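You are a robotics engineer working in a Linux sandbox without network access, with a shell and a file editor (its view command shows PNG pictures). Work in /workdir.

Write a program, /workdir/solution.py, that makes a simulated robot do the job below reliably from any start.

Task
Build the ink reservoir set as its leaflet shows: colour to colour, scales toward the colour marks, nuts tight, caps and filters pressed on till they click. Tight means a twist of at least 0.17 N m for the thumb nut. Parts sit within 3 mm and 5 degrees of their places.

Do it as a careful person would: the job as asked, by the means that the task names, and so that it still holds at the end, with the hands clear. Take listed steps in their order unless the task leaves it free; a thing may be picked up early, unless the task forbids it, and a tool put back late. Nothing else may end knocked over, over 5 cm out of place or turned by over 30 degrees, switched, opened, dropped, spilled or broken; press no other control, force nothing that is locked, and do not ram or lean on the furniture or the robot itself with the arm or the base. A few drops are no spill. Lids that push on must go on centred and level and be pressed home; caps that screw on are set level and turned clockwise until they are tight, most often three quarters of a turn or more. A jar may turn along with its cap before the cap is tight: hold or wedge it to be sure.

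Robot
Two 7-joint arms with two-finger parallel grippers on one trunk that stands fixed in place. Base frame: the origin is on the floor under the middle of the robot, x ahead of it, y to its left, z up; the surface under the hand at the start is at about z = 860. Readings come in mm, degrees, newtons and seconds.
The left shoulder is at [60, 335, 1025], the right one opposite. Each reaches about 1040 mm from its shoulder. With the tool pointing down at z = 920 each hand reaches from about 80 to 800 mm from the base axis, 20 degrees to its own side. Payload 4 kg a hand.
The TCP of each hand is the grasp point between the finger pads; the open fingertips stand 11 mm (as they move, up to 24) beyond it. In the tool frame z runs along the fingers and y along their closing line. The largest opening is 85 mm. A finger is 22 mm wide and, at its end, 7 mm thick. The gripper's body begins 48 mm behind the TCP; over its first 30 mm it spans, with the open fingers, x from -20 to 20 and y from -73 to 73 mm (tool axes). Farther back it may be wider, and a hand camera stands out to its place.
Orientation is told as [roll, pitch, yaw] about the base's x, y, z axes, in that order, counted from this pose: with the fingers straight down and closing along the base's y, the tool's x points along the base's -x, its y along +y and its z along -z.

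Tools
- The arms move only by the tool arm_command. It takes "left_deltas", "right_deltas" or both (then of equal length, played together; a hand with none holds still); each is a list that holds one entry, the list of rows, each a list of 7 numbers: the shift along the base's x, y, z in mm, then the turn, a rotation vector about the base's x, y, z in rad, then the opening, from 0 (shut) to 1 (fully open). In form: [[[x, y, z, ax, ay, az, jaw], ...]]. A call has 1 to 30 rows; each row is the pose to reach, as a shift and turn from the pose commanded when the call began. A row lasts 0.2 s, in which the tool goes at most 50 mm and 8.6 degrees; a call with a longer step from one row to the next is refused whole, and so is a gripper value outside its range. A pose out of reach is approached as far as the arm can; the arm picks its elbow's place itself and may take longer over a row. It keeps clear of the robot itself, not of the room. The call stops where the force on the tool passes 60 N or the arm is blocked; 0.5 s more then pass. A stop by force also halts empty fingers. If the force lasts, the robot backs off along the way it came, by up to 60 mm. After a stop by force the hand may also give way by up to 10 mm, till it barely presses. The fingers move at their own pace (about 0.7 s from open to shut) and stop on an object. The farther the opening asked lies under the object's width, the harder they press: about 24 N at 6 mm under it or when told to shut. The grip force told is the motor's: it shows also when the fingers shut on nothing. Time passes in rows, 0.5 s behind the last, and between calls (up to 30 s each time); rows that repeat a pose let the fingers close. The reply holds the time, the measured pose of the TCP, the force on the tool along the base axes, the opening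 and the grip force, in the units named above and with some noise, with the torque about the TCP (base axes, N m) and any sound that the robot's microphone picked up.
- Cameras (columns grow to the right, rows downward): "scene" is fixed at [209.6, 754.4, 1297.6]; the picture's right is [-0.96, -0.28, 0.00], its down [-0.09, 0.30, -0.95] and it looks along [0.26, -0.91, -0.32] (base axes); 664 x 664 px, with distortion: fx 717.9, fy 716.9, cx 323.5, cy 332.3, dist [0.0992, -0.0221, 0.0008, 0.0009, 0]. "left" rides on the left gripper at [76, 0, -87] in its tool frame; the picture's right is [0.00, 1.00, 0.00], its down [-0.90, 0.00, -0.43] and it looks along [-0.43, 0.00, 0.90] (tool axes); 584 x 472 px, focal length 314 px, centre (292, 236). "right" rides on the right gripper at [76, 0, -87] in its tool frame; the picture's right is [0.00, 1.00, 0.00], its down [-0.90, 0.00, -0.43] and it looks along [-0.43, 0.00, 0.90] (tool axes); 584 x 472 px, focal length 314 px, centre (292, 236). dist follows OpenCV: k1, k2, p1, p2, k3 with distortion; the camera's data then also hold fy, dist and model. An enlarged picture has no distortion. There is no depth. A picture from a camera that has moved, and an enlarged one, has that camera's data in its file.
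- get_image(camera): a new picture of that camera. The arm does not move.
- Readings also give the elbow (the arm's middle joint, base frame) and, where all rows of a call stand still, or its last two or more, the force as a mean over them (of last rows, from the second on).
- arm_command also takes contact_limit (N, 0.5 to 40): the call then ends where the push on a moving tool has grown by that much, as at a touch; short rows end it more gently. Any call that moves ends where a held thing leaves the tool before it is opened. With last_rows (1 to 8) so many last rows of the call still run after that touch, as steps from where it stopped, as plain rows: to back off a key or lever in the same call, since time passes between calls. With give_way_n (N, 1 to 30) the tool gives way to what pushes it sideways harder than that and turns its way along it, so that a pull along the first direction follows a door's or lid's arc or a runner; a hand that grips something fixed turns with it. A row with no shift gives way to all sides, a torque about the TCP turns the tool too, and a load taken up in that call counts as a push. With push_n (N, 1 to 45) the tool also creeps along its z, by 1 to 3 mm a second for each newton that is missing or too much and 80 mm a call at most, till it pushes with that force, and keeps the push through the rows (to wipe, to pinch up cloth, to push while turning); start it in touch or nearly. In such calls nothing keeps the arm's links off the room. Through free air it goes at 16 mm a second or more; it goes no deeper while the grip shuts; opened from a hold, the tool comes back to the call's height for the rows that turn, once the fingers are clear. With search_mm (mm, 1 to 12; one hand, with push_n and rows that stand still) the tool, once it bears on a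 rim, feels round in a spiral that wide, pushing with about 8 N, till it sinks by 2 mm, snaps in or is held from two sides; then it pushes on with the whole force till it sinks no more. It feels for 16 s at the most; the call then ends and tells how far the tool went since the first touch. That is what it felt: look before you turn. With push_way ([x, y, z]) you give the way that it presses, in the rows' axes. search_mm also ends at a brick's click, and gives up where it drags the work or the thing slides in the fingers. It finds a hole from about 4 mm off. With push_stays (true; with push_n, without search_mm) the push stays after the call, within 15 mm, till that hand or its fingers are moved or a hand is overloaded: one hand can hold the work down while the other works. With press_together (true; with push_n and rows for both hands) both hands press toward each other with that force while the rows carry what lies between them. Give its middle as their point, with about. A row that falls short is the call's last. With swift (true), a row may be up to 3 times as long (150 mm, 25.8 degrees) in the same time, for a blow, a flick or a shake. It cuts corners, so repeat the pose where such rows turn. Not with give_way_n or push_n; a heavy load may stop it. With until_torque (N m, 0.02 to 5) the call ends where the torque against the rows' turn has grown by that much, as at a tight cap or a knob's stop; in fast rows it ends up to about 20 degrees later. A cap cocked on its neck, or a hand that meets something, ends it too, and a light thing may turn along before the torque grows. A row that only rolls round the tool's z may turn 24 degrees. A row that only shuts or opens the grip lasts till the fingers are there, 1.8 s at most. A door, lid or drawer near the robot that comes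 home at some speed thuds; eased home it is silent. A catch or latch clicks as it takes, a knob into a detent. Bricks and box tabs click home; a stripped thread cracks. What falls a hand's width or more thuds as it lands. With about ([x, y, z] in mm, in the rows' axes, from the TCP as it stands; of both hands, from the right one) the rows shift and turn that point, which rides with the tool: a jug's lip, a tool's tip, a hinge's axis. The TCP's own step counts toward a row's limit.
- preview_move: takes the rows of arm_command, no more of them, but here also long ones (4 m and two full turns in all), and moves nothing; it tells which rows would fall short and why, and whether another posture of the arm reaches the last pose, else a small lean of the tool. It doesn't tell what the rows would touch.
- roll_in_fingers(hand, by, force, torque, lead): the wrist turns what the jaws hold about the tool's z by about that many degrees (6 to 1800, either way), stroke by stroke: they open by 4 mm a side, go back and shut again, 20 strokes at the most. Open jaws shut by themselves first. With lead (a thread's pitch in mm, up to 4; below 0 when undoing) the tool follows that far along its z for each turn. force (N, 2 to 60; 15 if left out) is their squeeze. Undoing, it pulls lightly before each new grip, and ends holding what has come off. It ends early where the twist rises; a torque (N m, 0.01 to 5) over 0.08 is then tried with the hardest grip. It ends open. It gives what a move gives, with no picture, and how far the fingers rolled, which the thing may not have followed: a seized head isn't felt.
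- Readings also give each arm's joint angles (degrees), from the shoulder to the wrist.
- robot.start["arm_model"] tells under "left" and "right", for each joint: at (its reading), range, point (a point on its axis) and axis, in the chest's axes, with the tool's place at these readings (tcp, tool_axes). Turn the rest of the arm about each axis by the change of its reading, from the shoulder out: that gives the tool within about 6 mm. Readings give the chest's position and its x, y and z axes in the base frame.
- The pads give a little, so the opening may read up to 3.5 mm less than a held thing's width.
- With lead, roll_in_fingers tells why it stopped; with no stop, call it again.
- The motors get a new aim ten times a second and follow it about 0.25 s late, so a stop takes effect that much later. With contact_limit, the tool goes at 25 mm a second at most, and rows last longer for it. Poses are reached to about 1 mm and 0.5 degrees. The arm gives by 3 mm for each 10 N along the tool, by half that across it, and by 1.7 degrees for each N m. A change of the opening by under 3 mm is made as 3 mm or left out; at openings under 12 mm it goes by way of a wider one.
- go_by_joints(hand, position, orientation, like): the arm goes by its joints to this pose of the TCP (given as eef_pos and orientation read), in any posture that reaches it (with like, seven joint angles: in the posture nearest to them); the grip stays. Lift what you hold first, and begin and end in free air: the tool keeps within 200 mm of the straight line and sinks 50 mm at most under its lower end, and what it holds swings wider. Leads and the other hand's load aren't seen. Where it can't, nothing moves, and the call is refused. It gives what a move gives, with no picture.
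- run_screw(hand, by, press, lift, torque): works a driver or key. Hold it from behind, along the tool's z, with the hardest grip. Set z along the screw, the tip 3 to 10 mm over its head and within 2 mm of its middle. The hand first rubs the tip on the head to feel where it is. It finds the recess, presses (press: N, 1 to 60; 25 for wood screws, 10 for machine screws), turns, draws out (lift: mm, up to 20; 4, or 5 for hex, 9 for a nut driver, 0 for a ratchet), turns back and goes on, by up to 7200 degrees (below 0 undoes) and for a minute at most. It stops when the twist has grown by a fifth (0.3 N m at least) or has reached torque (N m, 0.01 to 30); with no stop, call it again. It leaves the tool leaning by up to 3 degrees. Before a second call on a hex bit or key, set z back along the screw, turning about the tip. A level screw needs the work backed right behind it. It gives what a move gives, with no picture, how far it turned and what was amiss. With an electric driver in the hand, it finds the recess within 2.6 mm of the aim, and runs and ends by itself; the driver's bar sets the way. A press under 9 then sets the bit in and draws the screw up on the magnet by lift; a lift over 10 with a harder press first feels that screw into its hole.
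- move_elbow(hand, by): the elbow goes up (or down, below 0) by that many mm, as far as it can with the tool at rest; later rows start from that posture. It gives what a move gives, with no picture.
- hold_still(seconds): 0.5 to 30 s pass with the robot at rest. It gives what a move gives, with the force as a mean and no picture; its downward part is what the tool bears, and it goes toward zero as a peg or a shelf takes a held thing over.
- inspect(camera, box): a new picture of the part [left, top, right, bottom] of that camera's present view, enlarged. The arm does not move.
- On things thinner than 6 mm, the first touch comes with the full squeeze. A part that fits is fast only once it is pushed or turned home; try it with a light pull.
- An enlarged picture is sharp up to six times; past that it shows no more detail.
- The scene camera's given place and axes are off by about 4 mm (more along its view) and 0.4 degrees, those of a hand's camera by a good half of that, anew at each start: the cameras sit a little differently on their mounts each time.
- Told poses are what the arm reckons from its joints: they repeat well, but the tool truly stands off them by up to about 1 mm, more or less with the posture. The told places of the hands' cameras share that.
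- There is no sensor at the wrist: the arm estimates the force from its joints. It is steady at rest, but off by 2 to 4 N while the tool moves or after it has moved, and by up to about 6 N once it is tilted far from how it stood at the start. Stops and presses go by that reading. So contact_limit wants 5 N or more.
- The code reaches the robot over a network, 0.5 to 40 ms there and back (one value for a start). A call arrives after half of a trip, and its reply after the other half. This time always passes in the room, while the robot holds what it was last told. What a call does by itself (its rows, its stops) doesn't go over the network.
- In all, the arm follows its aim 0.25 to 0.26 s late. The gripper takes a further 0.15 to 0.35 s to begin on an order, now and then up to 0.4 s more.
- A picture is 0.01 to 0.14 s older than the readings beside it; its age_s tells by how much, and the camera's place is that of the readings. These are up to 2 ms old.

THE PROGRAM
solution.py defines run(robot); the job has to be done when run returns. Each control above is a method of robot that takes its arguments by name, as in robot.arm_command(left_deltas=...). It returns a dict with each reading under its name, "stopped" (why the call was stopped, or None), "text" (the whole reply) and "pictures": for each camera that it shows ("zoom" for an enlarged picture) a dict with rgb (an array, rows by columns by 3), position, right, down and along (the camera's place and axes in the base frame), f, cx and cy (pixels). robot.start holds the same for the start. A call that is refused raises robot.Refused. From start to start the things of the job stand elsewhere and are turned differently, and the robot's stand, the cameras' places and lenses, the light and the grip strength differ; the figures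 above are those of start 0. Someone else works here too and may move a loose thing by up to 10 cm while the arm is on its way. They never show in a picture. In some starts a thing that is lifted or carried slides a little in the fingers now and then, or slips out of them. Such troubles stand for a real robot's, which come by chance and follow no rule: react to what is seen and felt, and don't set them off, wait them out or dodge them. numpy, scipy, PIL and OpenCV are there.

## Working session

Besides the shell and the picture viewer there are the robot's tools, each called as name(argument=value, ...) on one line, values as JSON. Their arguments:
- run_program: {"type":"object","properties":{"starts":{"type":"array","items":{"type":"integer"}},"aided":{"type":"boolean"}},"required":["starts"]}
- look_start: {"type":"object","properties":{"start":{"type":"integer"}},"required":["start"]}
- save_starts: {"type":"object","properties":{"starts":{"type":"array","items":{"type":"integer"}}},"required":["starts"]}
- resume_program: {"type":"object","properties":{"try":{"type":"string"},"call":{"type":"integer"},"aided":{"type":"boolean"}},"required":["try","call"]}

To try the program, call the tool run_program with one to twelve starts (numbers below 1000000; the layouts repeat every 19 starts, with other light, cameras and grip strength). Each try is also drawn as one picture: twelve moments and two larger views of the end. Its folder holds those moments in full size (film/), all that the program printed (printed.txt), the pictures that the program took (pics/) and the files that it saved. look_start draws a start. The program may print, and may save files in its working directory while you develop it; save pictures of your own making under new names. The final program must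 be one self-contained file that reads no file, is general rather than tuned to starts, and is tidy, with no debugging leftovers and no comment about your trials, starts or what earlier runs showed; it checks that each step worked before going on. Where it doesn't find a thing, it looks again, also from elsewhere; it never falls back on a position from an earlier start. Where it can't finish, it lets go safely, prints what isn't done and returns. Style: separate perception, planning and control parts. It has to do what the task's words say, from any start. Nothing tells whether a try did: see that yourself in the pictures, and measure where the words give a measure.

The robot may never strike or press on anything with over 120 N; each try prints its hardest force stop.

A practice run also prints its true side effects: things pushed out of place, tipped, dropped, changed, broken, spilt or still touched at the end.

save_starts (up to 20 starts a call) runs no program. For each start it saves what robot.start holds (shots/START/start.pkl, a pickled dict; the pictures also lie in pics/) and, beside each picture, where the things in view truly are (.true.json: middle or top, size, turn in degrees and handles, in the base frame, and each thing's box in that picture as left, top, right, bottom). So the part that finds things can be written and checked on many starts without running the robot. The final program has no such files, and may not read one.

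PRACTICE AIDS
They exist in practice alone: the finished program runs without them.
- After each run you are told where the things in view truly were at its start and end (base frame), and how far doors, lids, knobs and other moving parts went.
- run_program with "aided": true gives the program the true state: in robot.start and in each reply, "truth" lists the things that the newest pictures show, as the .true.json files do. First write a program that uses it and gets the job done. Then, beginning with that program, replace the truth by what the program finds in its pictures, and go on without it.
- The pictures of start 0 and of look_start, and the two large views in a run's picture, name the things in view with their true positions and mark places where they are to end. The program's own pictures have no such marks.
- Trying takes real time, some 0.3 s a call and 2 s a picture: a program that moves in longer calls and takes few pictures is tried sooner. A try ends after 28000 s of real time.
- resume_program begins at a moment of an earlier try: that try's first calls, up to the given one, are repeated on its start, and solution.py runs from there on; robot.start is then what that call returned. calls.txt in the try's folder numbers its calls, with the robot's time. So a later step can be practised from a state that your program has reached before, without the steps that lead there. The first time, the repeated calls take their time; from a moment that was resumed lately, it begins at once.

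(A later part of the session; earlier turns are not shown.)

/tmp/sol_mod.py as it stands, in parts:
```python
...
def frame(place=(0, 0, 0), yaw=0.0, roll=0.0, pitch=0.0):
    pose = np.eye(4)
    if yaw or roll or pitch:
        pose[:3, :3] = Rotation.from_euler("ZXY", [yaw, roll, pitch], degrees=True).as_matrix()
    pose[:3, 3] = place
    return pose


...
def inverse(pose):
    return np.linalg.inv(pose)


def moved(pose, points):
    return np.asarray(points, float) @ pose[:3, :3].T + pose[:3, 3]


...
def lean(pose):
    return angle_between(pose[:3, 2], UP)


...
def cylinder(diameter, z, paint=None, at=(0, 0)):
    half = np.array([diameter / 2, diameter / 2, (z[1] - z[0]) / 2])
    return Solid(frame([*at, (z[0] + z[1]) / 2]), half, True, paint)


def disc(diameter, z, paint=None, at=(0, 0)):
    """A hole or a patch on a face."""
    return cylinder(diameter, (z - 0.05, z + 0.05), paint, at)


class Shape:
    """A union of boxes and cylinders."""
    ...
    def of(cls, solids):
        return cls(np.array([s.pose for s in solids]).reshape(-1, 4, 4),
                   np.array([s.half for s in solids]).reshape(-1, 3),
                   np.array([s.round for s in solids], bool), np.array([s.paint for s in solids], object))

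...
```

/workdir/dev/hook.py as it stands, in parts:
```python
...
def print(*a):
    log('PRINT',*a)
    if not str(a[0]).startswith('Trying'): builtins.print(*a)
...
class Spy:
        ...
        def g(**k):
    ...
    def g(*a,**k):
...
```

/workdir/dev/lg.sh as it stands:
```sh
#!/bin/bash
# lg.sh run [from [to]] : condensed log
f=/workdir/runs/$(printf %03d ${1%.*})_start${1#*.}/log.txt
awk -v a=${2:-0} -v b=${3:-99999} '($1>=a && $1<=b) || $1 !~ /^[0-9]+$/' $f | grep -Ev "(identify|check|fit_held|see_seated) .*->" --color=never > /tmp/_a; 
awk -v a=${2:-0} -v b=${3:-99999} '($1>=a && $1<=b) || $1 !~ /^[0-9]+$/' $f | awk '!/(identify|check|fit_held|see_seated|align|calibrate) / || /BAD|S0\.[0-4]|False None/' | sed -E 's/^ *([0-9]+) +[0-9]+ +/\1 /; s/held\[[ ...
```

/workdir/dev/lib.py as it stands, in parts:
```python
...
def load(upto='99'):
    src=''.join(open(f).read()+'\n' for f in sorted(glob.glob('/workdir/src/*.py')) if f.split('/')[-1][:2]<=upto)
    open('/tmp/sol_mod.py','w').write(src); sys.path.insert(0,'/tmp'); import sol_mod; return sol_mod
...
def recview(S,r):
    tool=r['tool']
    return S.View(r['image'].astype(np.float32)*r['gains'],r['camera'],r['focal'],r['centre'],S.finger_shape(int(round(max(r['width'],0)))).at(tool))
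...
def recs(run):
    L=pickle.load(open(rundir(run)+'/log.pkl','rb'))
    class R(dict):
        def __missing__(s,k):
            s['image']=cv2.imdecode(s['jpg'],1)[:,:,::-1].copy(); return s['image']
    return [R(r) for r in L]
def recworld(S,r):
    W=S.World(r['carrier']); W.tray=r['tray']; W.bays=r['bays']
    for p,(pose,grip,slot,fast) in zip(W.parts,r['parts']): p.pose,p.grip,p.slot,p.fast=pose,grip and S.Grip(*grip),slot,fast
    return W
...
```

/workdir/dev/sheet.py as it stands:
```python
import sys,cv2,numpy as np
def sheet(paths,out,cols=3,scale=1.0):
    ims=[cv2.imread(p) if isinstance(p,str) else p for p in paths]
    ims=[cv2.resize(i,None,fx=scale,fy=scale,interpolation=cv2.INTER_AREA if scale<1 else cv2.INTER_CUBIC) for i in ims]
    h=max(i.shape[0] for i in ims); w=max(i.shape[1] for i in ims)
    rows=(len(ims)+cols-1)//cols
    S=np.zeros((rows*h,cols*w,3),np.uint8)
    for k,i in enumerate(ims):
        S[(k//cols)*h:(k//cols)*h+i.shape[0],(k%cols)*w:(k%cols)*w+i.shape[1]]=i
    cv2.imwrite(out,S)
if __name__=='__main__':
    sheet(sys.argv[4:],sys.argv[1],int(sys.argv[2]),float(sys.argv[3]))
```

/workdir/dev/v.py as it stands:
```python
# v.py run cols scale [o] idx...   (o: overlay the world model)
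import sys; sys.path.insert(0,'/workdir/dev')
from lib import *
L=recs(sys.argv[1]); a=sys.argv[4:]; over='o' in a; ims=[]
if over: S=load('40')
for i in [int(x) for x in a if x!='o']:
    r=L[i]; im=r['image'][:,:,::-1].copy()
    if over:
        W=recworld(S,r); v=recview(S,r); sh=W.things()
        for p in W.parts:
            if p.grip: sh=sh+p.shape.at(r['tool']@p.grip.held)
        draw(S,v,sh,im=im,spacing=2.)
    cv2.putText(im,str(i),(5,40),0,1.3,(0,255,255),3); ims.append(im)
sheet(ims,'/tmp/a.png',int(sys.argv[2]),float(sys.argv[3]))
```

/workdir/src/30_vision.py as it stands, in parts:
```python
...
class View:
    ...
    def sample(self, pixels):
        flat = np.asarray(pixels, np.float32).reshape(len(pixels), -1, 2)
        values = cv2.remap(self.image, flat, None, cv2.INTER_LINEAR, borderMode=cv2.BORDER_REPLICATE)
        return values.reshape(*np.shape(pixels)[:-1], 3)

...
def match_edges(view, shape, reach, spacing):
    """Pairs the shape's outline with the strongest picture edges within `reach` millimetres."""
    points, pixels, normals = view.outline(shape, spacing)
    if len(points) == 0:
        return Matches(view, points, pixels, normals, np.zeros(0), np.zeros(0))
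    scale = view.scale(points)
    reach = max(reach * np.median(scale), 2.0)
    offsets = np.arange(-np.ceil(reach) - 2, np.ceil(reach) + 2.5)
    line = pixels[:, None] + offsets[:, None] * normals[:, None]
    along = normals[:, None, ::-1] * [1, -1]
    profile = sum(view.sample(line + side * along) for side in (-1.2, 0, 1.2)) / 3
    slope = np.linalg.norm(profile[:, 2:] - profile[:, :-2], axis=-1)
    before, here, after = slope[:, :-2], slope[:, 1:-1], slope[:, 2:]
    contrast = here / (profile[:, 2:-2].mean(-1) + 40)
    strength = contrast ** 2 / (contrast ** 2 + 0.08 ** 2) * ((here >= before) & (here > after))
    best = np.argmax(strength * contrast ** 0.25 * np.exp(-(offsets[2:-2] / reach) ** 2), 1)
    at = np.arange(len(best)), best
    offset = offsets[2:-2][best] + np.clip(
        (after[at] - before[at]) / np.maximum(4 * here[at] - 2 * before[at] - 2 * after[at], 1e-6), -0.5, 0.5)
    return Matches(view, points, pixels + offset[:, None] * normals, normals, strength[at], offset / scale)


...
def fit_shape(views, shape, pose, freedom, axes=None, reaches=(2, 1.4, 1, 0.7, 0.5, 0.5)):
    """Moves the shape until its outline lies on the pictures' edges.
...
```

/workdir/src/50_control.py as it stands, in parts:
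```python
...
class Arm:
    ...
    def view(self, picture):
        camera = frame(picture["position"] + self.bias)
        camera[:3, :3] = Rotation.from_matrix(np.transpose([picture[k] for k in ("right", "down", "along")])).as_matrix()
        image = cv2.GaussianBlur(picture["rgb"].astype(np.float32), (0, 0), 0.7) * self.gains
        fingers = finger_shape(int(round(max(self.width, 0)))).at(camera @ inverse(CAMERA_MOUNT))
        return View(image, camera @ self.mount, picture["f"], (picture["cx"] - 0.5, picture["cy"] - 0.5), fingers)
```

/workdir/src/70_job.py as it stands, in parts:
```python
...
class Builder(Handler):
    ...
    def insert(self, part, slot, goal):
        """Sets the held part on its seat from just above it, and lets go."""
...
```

View /tmp/a.png

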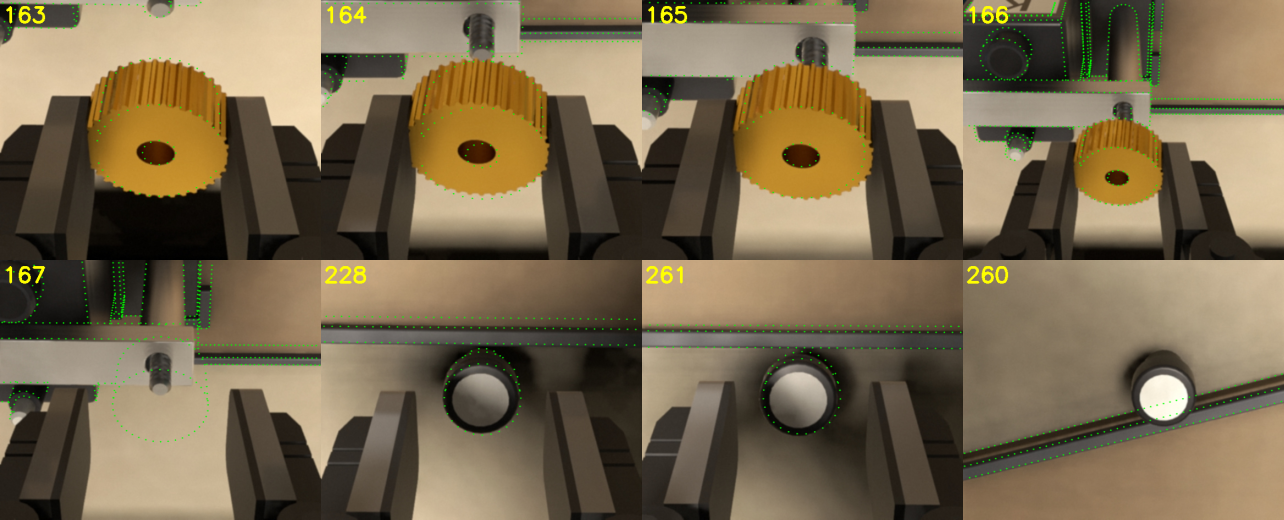

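```bash
cd /workdir; dev/lg.sh 24.2 100 | grep -v "turn \|snap$\| lower \| push \|> advance" | head -64 | cut -c1-140; echo; dev/lg.sh 24.3 100 | grep -v "turn \|snap$\| lower \| push " | head -40 | cut -c1-140
```

```text
160 plan port seal -> T5.8 right 0 pick[455,38,887,-180,0,0] place[655,-22,898,-270,0,0]  (6.6s)
188 plan port seal -> T3.7 right 0 pick[563,19,893,-270,0,0] place[655,-75,898,-270,0,0]  
211 STOP stopped in row 8 (right hand): the held thing left the tool
216 plan port seal -> T3.7 right 0 pick[574,-238,893,-285,0,0] place[654,-125,898,-270,0,0]  (3.9s)
242 plan port seal -> T3.9 right 0 pick[588,-141,893,-30,0,0] place[654,-175,898,-90,0,0]  
272 plan blue reservoir -> T0 right 10 pick[557,81,921,-92,10,0] place[655,-79,927,-90,10,0]  
299 plan pink reservoir -> None  
299 plan yellow reservoir -> T0.1 right 10 pick[528,152,921,-129,10,0] place[654,-178,927,-90,10,0]  
330 plan pink reservoir -> None  
330 > free pink reservoir
330 > set_aside pink reservoir
330 plan pink reservoir -> T0.9 left 10 pick[642,173,924,61,10,0] place[351,-10,918,180,10,0]  
345 > put_down pink reservoir [351.2,-10.2,917.6]^10.0
358 plan pink reservoir -> T1.5 right 0 pick[356,-10,916,-270,0,0] place[655,-125,927,-270,0,0]  
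378 fit_held pink reservoir -> S0.45 [-0,-0.9,56.2]^0.4 err[0.4,0.6,0.4] tilt0 w56 #168 
387 > survey [black reservoir] None
401 check black vent filter -> False None n0  #175 (3.2s)
426 identify [711.4,86.5,905.8] -> None black reservoir [669.7,86.1,865.4]^0 err[3.6,1.1,-0.6] tilt0 BAD #194 
426 plan black reservoir -> T0.4 left 10 pick[670,90,921,87,10,0] place[655,-21,927,90,10,0]  
442 fit_held black reservoir -> S0.47 [-7.5,-0.5,57.5]^9 err[1.3,0.4,-2.7] tilt0 w56 #198 
444 fit_held black reservoir -> S0.43 [-7.5,-1,57.5]^9.5 err[1.2,0.1,-1.7] tilt0 w56 #199 
455 plan strap bar -> T3.9 right 0 pick[511,-100,901,-270,0,0] place[659,-100,970,-270,0,0]  
485 plan thumb nut -> T0.3 right 10 pick[577,-388,894,-90,4,2] place[655,15,984,-165,10,0]  
504 fit_held thumb nut -> S0.48 [-0.8,1,27.1]^12 err[1.1,-0.1,0.8] tilt0 w24.4 #216 
506 fit_held thumb nut -> S0.49 [-0,0.5,27.1]^10.8 err[0.5,-0.5,0.7] tilt2 w24.4 #217 
508 fit_held thumb nut -> S0.48 [0.4,-0.2,27.1]^10.4 err[0.2,0.6,1.3] tilt5 w24.4 #218 
510 fit_held thumb nut -> S0.45 [-0.4,-0.1,27.1]^10.5 err[0.3,-0.4,0.9] tilt5 w24.4 #219 
520 see_seated thumb nut -> S0.46 [658.7,16,956.9]^0 err[0.7,0,-0] tilt0 #221 
520 > tighten thumb nut
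672 STOP stopped in row 2 (left hand): the torque grew by the amount asked
677 plan thumb nut -> T0.8 right 10 pick[625,-342,894,-240,14,1] place[660,-212,984,-285,10,0]  
686 plan thumb nut -> T0.2 right 10 pick[627,-345,894,-225,-3,4] place[660,-212,984,-285,10,0]  
713 > tighten thumb nut
834 STOP stopped in row 3 (right hand): the torque grew by the amount asked
839 plan black filler cap -> T4.3 right 10 pick[520,-386,895,-105,10,0] place[634,-26,971,-180,10,0]  
856 STOP stopped in row 9 (right hand): the held thing left the tool
856 PRINT Trying again: the right arm was stopped in row 9 (right hand): the held thing left the tool; the commanded pose is now the measure
856 plan blue filler cap -> T4.4 right 10 pick[692,-344,894,-180,10,0] place[632,-76,970,-179,10,0]  (4.0s)
893 plan pink filler cap -> T3.7 right 0 pick[589,-295,895,-150,0,0] place[638,-126,971,-179,0,0]  (4.9s)
923 plan yellow filler cap -> T4.4 right 0 pick[443,-364,888,-180,0,0] place[635,-176,971,-179,0,0]  (4.1s)
940 fit_held yellow filler cap -> S0.47 [3.8,0.2,27.8]^4.6 err[0.1,0,-0.6] tilt0 w20.8 #264 
951 plan black filler cap -> T4 right 10 pick[565,-238,895,-180,10,0] place[634,-26,971,-180,10,0]  
970 fit_held black filler cap -> S0.46 [-0.5,-0.1,29.2]^5.2 err[0.7,0.6,-1.4] tilt0 w20.8 #272 
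980 plan black vent filter -> T2.1 right 10 pick[452,-62,891,-180,10,0] place[670,-29,983,-150,10,0]  
986 check black vent filter -> False None n0  #275 (3.5s)
991 plan blue vent filter -> T0.3 right 10 pick[583,-336,898,-210,10,0] place[672,-74,984,-209,10,0]  
1012 fit_held blue vent filter -> S0.47 [-2,-0.5,32.2]^8.9 err[0.1,0.6,0.2] tilt1 w17.6 #289 
1013 TXT heard: thud
1013 STOP stopped in row 4 (right hand): the held thing left the tool
1013 PRINT Trying again: the right arm was stopped in row 4 (right hand): the held thing left the tool; the commanded pose is now the measur
1013 plan pink vent filter -> T1.5 right 10 pick[453,-183,892,-180,10,0] place[671,-124,984,-209,10,0]  
1032 fit_held pink vent filter -> S0.44 [-1.8,-0.4,32.2]^9.4  w17.6 #296 
1034 fit_held pink vent filter -> S0.47 [-1.9,-0.6,32.2]^9.3  w17.6 #297 
1044 plan yellow vent filter -> T2.7 right 10 pick[453,-8,891,-180,10,0] place[677,-183,983,-74,10,0]  
1052 check black vent filter -> False None n0  #302 
1078 > survey [black vent filter] [459.5,-62.1,869.9]
1132 plan black vent filter -> T2.3 right 10 pick[453,-62,891,-180,10,0] place[670,-29,983,-150,10,0]  
1137 check black vent filter -> False None n0  #350 
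1141 > free blue vent filter
1141 > set_aside blue vent filter
1141 plan blue vent filter -> T8.6 right 90 pick[525,-144,895,-243,-3,0] place[405,-20,888,-270,0,0]  
1157 > put_down blue vent filter [405.1,-20,887.9]^0.0
1163 fit_held blue vent filter -> S0.43 [-21.6,-0.6,19.3]^88.5 err[0.3,1.8,-1.9] tilt88 w17.6 #363 
1168 > free blue vent filter

102 > advance port seal
102 plan port seal -> T10 left 10 pick[691,212,889,15,-10,0] place[605,24,900,90,-10,0]  (12.7s)
102 plan port seal -> T5.8 right 0 pick[443,203,893,0,0,0] place[605,28,898,-270,0,0]  (13.1s)
131 > advance port seal [blue,pink,yellow]
131 plan port seal -> T11 left 10 pick[691,212,889,15,-10,0] place[604,-26,900,90,-10,0]  (9.6s)
131 plan port seal -> T4.3 right 0 pick[507,146,893,-90,0,0] place[604,-24,898,-270,0,0]  (9.0s)
160 > advance port seal [pink,yellow]
160 plan port seal -> T10.6 left 10 pick[691,212,889,15,-10,0] place[604,-73,900,270,-10,0]  (4.9s)
160 plan port seal -> T11 left 0 pick[563,212,893,180,0,0] place[604,-72,898,270,0,0]  (13.3s)
167 check port seal -> False None n0  #75 
169 > advance port seal [pink,yellow]
169 plan port seal -> T10.1 left 0 pick[563,212,893,180,0,0] place[604,-72,898,270,0,0]  (15.8s)
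174 check port seal -> False None n0  #78 
175 > advance port seal [pink,yellow]
175 > survey [port seal] [692.2,212.1,865]
187 plan port seal -> T9.9 left 0 pick[563,213,894,180,0,0] place[604,-72,898,270,0,0]  (10.3s)
187 plan port seal -> T10.6 left 10 pick[691,212,889,15,-10,0] place[604,-73,900,270,-10,0]  (10.9s)
192 check port seal -> False None n0  #85 
193 > advance port seal [pink,yellow]
193 plan port seal -> T10.6 left 10 pick[691,212,889,15,-10,0] place[604,-73,900,270,-10,0]  (9.5s)
202 STOP stopped in row 1 (left hand): the held thing left the tool
203 STOP stopped in row 1 (left hand): the held thing left the tool
218 > advance port seal [yellow]
218 > survey [port seal] [559.6,212.6,871]
225 plan port seal -> None  (8.9s)
225 > free port seal
225 > set_aside port seal
225 plan port seal -> T6.6 left 0 pick[563,212,892,180,0,0] place[352,41,886,0,0,0]  (8.0s)
230 check port seal -> False None n0  #96 
231 > advance port seal [yellow]
231 > survey [port seal] [560.2,212.3,870.9]
237 plan port seal -> None  (10.8s)
237 > free port seal
237 > set_aside port seal
237 plan port seal -> T6.5 left 0 pick[563,212,892,180,0,0] place[352,41,886,0,0,0]  (7.7s)
242 check port seal -> False None n0  #100 
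243 > advance port seal [yellow]
243 > survey [port seal] [560.1,212.4,870.9]
249 plan port seal -> None  (8.4s)
249 > free port seal
```

```bash
cd /workdir; dev/lg.sh 24.2 1141 1420 | grep -v "turn \|snap$\| lower \| push \|> advance\|> free\|> set_aside" | head -30 | cut -c1-140; awk '$1>=1028 && $1<=1044' runs/024_start2/log.txt | sed -E 's/ +/ /g' | cut -c1-150; python3 dev/v.py 24.3 4 0.55 o 75 78 96 95 && cp /tmp/a.png /tmp/b.png;  python3 dev/v.py 24.2 4 0.55 o 275 289 297 299; python3 -c "
import cv2,numpy as np
a,b=cv2.imread('/tmp/a.png'),cv2.imread('/tmp/b.png'); cv2.imwrite('/tmp/a.png',np.vstack([b,a]))"
```

```text
1141 plan blue vent filter -> T8.6 right 90 pick[525,-144,895,-243,-3,0] place[405,-20,888,-270,0,0]  
1157 > put_down blue vent filter [405.1,-20,887.9]^0.0
1163 fit_held blue vent filter -> S0.43 [-21.6,-0.6,19.3]^88.5 err[0.3,1.8,-1.9] tilt88 w17.6 #363 
1168 plan blue vent filter -> T5.1 right 45 pick[407,-25,885,-90,52,0] place[355,60,887,-270,-45,0]  
1182 > put_down blue vent filter [355.1,60.5,886.5]^45.0
1184 fit_held blue vent filter -> S0.77 [3.4,0.7,30]^48.8 err[-0.5,1.5,-4.1] tilt93 BAD w17.6 #367 
1194 plan blue vent filter -> T0.3 right 10 pick[353,83,892,-210,12,3] place[672,-74,984,-209,10,0]  
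1211 fit_held blue vent filter -> S0.44 [-0.9,-0.2,32.2]^9.1 err[0.1,0.4,-0.4] tilt0 w17.6 #376 
1223 > survey [black vent filter] [459.9,-62.4,869.8]
1275 plan black vent filter -> T2.1 right 10 pick[452,-62,891,-180,10,0] place[670,-29,983,-150,10,0]  
1280 check black vent filter -> False None n0  #416 
1284 > survey [black vent filter] [459.5,-62.3,869.8]
1330 plan black vent filter -> T2.1 right 10 pick[452,-62,891,-180,10,0] place[670,-29,983,-150,10,0]  
1335 check black vent filter -> False None n0  #451 
1338 > survey [black vent filter] [459.5,-62.1,869.8]
1390 plan black vent filter -> T2 right 10 pick[452,-62,891,-180,10,0] place[670,-29,983,-150,10,0]  
1395 check black vent filter -> False None n0  #491 
1398 > survey [black vent filter] [459.3,-62.2,869.8]
1030 1505 fit_held pink vent filter -> S0.59 [-1.8, -0.2, 32.2]^9.0 w17.6 #295 
1032 1508 fit_held pink vent filter -> S0.44 [-1.8, -0.4, 32.2]^9.4 w17.6 #296 
1034 1509 fit_held pink vent filter -> S0.47 [-1.9, -0.6, 32.2]^9.3 w17.6 #297 
1035 1509 align pink vent filter pink -> [0.9, 1.2, 0.0]^0.0 
1039 1514 lower 983.4 10 -> 1.5 at[671.8, -123.8, 984.9]^9.5 w17.6 F4.3 T-0.09 
1040 1516 TXT heard: snap
1040 1516 push 17 2 -> None at[672.7, -123.8, 983.5]^10.0 w17.6 F17.2 T-0.16 (3.1s)
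1044 1519 see_seated pink vent filter -> S0.61 [675.2, -125.2, 951.8]^0.1 #299 
1044 1519 > advance vent filter [black,blue,yellow]
1044 1519 plan yellow vent filter -> T2.7 right held[1.6, -0.0, 32.2]^10.0 pick[453, -8, 891, -180, 10, 0] place[677, -183, 983, -74, 10, 0] 
```

View /tmp/a.png

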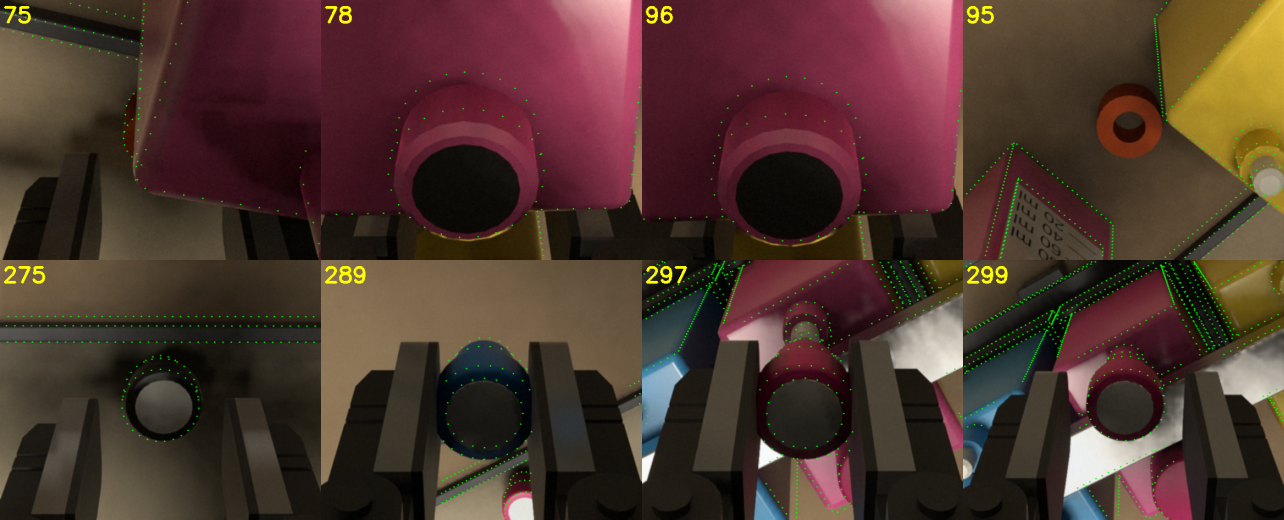

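```bash
cd /workdir; cat > dev/t_slip.py <<'EOF'
import sys; sys.path.insert(0,'/workdir/dev')
from lib import *
S=load('40')
for run in sys.argv[1:]:
    L=recs(run); seq=[]; last=None
    def flush():
        if len(seq)>1:
            a=np.array([s[1] for s in seq]); d=a-a[0]
            if np.abs(d[:,:3]).max()>1.9 or np.abs(d[:,3]).max()>6: print(run,last,'#%d'%seq[0][0],' '.join('(%.0f %.0f %.0f t%.0f)'%tuple(x) for x in a))
        seq.clear()
    for i,r in enumerate(L):
        W=recworld(S,r); held=[p for p in W.parts if p.grip]
        if not held: flush(); continue
        p=held[0]; last=str(p)
        if i+1<len(L) and False: continue
        ts=[t for t in r['truth'] or [] if t['name']==str(p)]
        if not ts: continue
        t=min(ts,key=lambda t:np.linalg.norm(np.array(t['centre'])-r['tool'][:3,3]))
        if np.linalg.norm(np.array(t['centre'])-r['tool'][:3,3])>70: continue
        seq.append((i,[*S.moved(S.inverse(r['tool']),t['centre']),t['tilt']]))
    flush()
EOF
python3 dev/t_slip.py 24.0 24.1 24.2 24.3 21.0 20.0 19.0 2>&1 | cut -c1-200; cat dev/t_held.py
```

```text
24.0 port seal #114 (-0 1 24 t20) (2 -0 25 t0) (1 0 25 t0) (1 0 25 t0)
24.0 thumb nut #160 (4 -1 23 t0) (5 -0 22 t7) (5 -0 22 t4) (4 -1 23 t4) (4 -1 23 t8) (5 -1 22 t8) (5 -1 22 t8)
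24.0 thumb nut #192 (4 1 21 t0) (4 -0 22 t2) (4 -1 23 t2) (4 -1 23 t2)
24.1 strap bar #213 (-1 -1 23 t0) (-1 -2 23 t0) (0 1 23 t1) (0 1 24 t1) (0 0 23 t1)
24.1 thumb nut #232 (-1 0 20 t0) (-2 0 20 t0) (-2 1 20 t5) (-2 0 20 t7) (-1 0 19 t6) (-2 0 19 t6)
24.1 thumb nut #248 (1 1 22 t1) (-0 -1 21 t2) (-0 -1 21 t2) (-0 -1 21 t2)
24.2 blue vent filter #367 (-3 1 20 t93) (-4 -1 21 t5) (-4 -1 21 t6)
21.0 port seal #105 (1 1 25 t20) (2 -0 25 t0) (2 0 25 t0) (2 -0 25 t1) (2 -0 25 t1) (2 -0 25 t1)
21.0 blue reservoir #114 (1 0 12 t0) (3 -0 12 t0) (3 1 12 t0) (3 1 12 t0)
21.0 yellow reservoir #121 (2 1 11 t0) (2 1 14 t1) (3 0 14 t1) (1 1 20 t2) (2 -0 20 t2) (2 1 20 t1) (2 1 20 t1) (2 1 20 t1)
21.0 black reservoir #140 (1 0 28 t0) (1 0 34 t1) (1 -0 33 t1) (1 -0 32 t1) (1 -0 33 t1)
Traceback (most recent call last):
  File "/workdir/dev/t_slip.py", line 5, in <module>
    L=recs(run); seq=[]; last=None
  File "/workdir/dev/lib.py", line 26, in recs
    L=pickle.load(open(rundir(run)+'/log.pkl','rb'))
                  ~~~~^^^^^^^^^^^^^^^^^^^^^^^^^^^^^
FileNotFoundError: [Errno 2] No such file or directory: '/workdir/runs/020_start0/log.pkl'
import sys,time; sys.path.insert(0,'/workdir/dev')
from lib import *
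S=load('40'); f=lambda a:np.round(a,1).tolist()
for run in sys.argv[1:]:
  L=recs(run)
  for i,r in enumerate(L):
    if 'fit_held' in r['stack'] or not r['args'] or 'align' in r['stack']: continue
    W=recworld(S,r); p=[p for p in W.parts if p.grip]
    if not p: continue
    p=p[0]; t0=time.time(); s=S.fit_held(recview(S,r),p,r['tool'],r['width'])
    pose=r['tool']@s.pose; c=np.concatenate(p.shape.at(pose).corners()); m=(c.min(0)+c.max(0))/2
    ts=[t for t in r['truth'] or [] if t['name']==str(p)]; t=min(ts,key=lambda t:np.linalg.norm(m-t['centre'])) if ts else None
    print(i,p,'%.2f'%s.score,f(s.pose[:3,3]),t and f(m-t['centre']),round(S.lean(pose),1),t and t['tilt'])
```

```bash
cd /workdir; grep -h "thumb nut" runs/024_start[012]/log.txt | grep -E "check|identify" | sed -E 's/ +/ /g' | cut -c1-130 | head -24; python3 dev/v.py 24.0 3 0.75 156 160 159
```

```text
 44 62 identify [682.9, -312.3, 875.0] -> None thumb nut [689.2, -312.9, 860.1]^0.0 err[-0.8, 0.1, 0.1] tilt0 #17 
 45 62 identify [682.0, -259.7, 875.0] -> None thumb nut [687.8, -262.5, 860.1]^0.0 err[-0.2, 0.5, 0.1] tilt0 #18 
 74 94 check thumb nut -> True [687.3, -263.1, 860.1]^0.0 n2 err[-0.7, -0.1, 0.1] tilt0 #41 
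 115 147 check thumb nut -> False None n0 #72 
 399 559 check thumb nut -> True [690.8, -314.3, 860.2]^7.8 n1 err[0.2, -0.5, 0.2] tilt0 #156 (3.4s)
 402 559 identify [684.0, -264.4, 874.8] -> None thumb nut [688.2, -261.8, 859.8]^0.0 err[0.2, 1.2, -0.1] tilt0 #159 
 441 609 check thumb nut -> False None n0 #170 
 448 626 check thumb nut -> True [688.1, -262.7, 860.7]^3.7 n2 err[-0.3, 0.7, 0.7] tilt0 #171 
 616 941 identify [542.2, 60.6, 874.8] -> None thumb nut [545.4, 61.2, 866.2]^3.2 err[-1.0, 0.2, 0.3] tilt0 #189 
 622 955 check thumb nut -> True [545.2, 61.7, 866.7]^2.6 n2 err[-1.1, 0.6, 0.7] tilt0 #190 
 42 62 identify [583.3, -297.8, 875.0] -> None thumb nut [584.3, -297.5, 866.0]^0.0 err[-0.7, -1.5, 0.1] tilt0 #15 
 58 80 check thumb nut -> True [583.4, -297.3, 867.4]^3.3 n2 err[-1.8, -1.0, 1.5] tilt0 #29 
 61 80 identify [684.8, -178.6, 875.0] -> None thumb nut [689.3, -177.3, 860.3]^4.4 err[-0.2, -1.1, 0.3] tilt0 #32 
 80 104 check thumb nut -> True [689.0, -177.4, 860.5]^4.4 n2 err[-0.6, -1.2, 0.5] tilt0 #47 
 127 175 check thumb nut -> False None n0 #83 (3.9s)
 468 642 check thumb nut -> True [688.0, -177.2, 861.1]^2.3 n2 err[-1.2, -1.0, 1.2] tilt0 #219 
 489 666 check thumb nut -> True [300.8, 39.0, 860.1]^0.3 n1 err[-1.3, -1.0, 0.2] tilt0 #227 
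 496 681 check thumb nut -> True [301.0, 39.5, 860.1]^0.3 n1 err[-1.0, -0.5, 0.2] tilt0 #228 
 656 981 identify [583.5, -297.8, 874.9] -> None thumb nut [584.1, -298.1, 866.6]^3.1 err[-1.2, -1.8, 0.6] tilt0 #242 
 664 990 check thumb nut -> True [583.6, -297.1, 867.0]^2.6 n2 err[-1.6, -0.9, 1.1] tilt0 #246 
 47 70 identify [627.7, -347.0, 874.8] -> None thumb nut [628.7, -347.6, 866.4]^3.0 err[1.4, -0.3, 0.5] tilt0 #17 
 48 70 identify [577.9, -384.4, 874.8] -> None thumb nut [578.3, -386.2, 865.8]^0.0 err[1.3, -0.2, -0.1] tilt0 #18 
 60 89 check thumb nut -> True [577.9, -386.9, 867.2]^5.9 n2 err[0.7, -0.2, 1.2] tilt0 #28 
 61 89 check thumb nut -> True [627.8, -347.3, 867.4]^3.2 n2 err[0.6, 0.0, 1.4] tilt0 #29 
```

View /tmp/a.png

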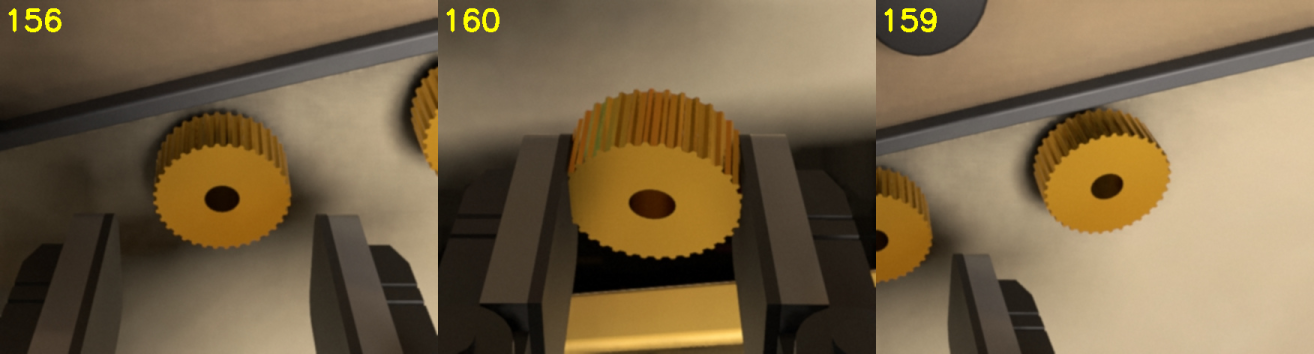

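```bash
cd /workdir; python3 - <<'EOF'
def sub(f,a,b,cnt=1):
    s=open(f).read(); assert a in s,(f,a); open(f,'w').write(s.replace(a,b,cnt))
sub('src/30_vision.py','''    along = normals[:, None, ::-1] * [1, -1]
    profile = sum(view.sample(line + side * along) for side in (-1.2, 0, 1.2)) / 3
''','''    along = normals[:, None, ::-1] * [1, -1] * max(0.42 * np.median(scale), 0.6)
    profile = sum(view.sample(line + side * along) for side in range(-2, 3)) / 5
''')
EOF
cat > dev/t_nut.py <<'EOF'
import sys; sys.path.insert(0,'/workdir/dev')
from lib import *
S=load('40'); cases=[]
for run in ('24.0','24.1','24.2'):
    L=recs(run)
    for i,r in enumerate(L):
        if not r['args'] or not r['truth']: continue
        W=recworld(S,r)
        if any(p.grip for p in W.parts): continue
        for t in r['truth']:
            if t['name']=='thumb nut' and t['tilt']==0 and t['centre'][2]<880 and np.linalg.norm(np.array(t['centre'])-r['args'][0])<12:
                cases.append((recview(S,r),S.frame(np.array(t['centre'])-[0,0,7])))
print(len(cases))
for d,h,hole in [(24.3,14.1,6.4),(24,14,6.4),(23.7,14,6.4),(23.4,14,6.4),(23.7,13.6,6.4),(23.7,14.4,6.4),(23.7,14,6.1),(24,13.6,6.2)]:
    sh=S.Shape.of([S.cylinder(d,(0,h),'brass'),S.disc(hole,h),S.disc(hole,0)]); out=[]
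    for v,p in cases:
        f=S.fit_shape([v],sh,p,(2,2,0,0,0,0)); g=S.fit_shape([v],sh,f.pose,(3,3,2.5,8,8,0))
        out.append((f.support,g.support,S.lean(g.pose),g.pose[2,3]-p[2,3]))
    out=np.array(out); print(d,h,hole,out.mean(0).round(2),out[:,0].min().round(2),out[:,2].max().round(1))
EOF
python3 dev/t_nut.py
```

```text
34
24.3 14.1 6.4 [0.67 0.73 3.4  0.83] 0.54 12.0
24 14 6.4 [0.56 0.73 3.76 2.05] 0.47 11.2
23.7 14 6.4 [0.47 0.72 4.21 3.22] 0.41 11.8
23.4 14 6.4 [0.41 0.7  4.67 4.31] 0.34 11.5
23.7 13.6 6.4 [0.47 0.73 4.04 3.7 ] 0.4 11.3
23.7 14.4 6.4 [0.48 0.71 4.31 2.89] 0.42 11.4
23.7 14 6.1 [0.46 0.72 4.34 3.41] 0.4 10.8
24 13.6 6.2 [0.55 0.74 3.67 2.52] 0.46 10.9
```

```bash
cd /workdir; sed -i 's/^for d,h,hole in .*/for d,h,hole in [(24.5,14,6.4),(24.7,14,6.4),(24.9,14,6.4),(24.7,14.5,6.4),(24.7,13.6,6.4),(24.7,14,6.1),(24.7,14,6.7)]:/' dev/t_nut.py; python3 dev/t_nut.py
```

```text
34
24.5 14 6.4 [0.71 0.73 3.11 0.07] 0.57 11.8
24.7 14 6.4 [ 0.71  0.73  2.98 -0.73] 0.58 12.2
24.9 14 6.4 [ 0.68  0.72  2.88 -1.3 ] 0.57 12.1
24.7 14.5 6.4 [ 0.7   0.72  2.93 -0.85] 0.56 12.0
24.7 13.6 6.4 [ 0.72  0.74  3.13 -0.32] 0.59 12.4
24.7 14 6.1 [ 0.69  0.72  3.14 -0.46] 0.57 12.0
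24.7 14 6.7 [ 0.7   0.72  3.02 -0.73] 0.57 12.8
```

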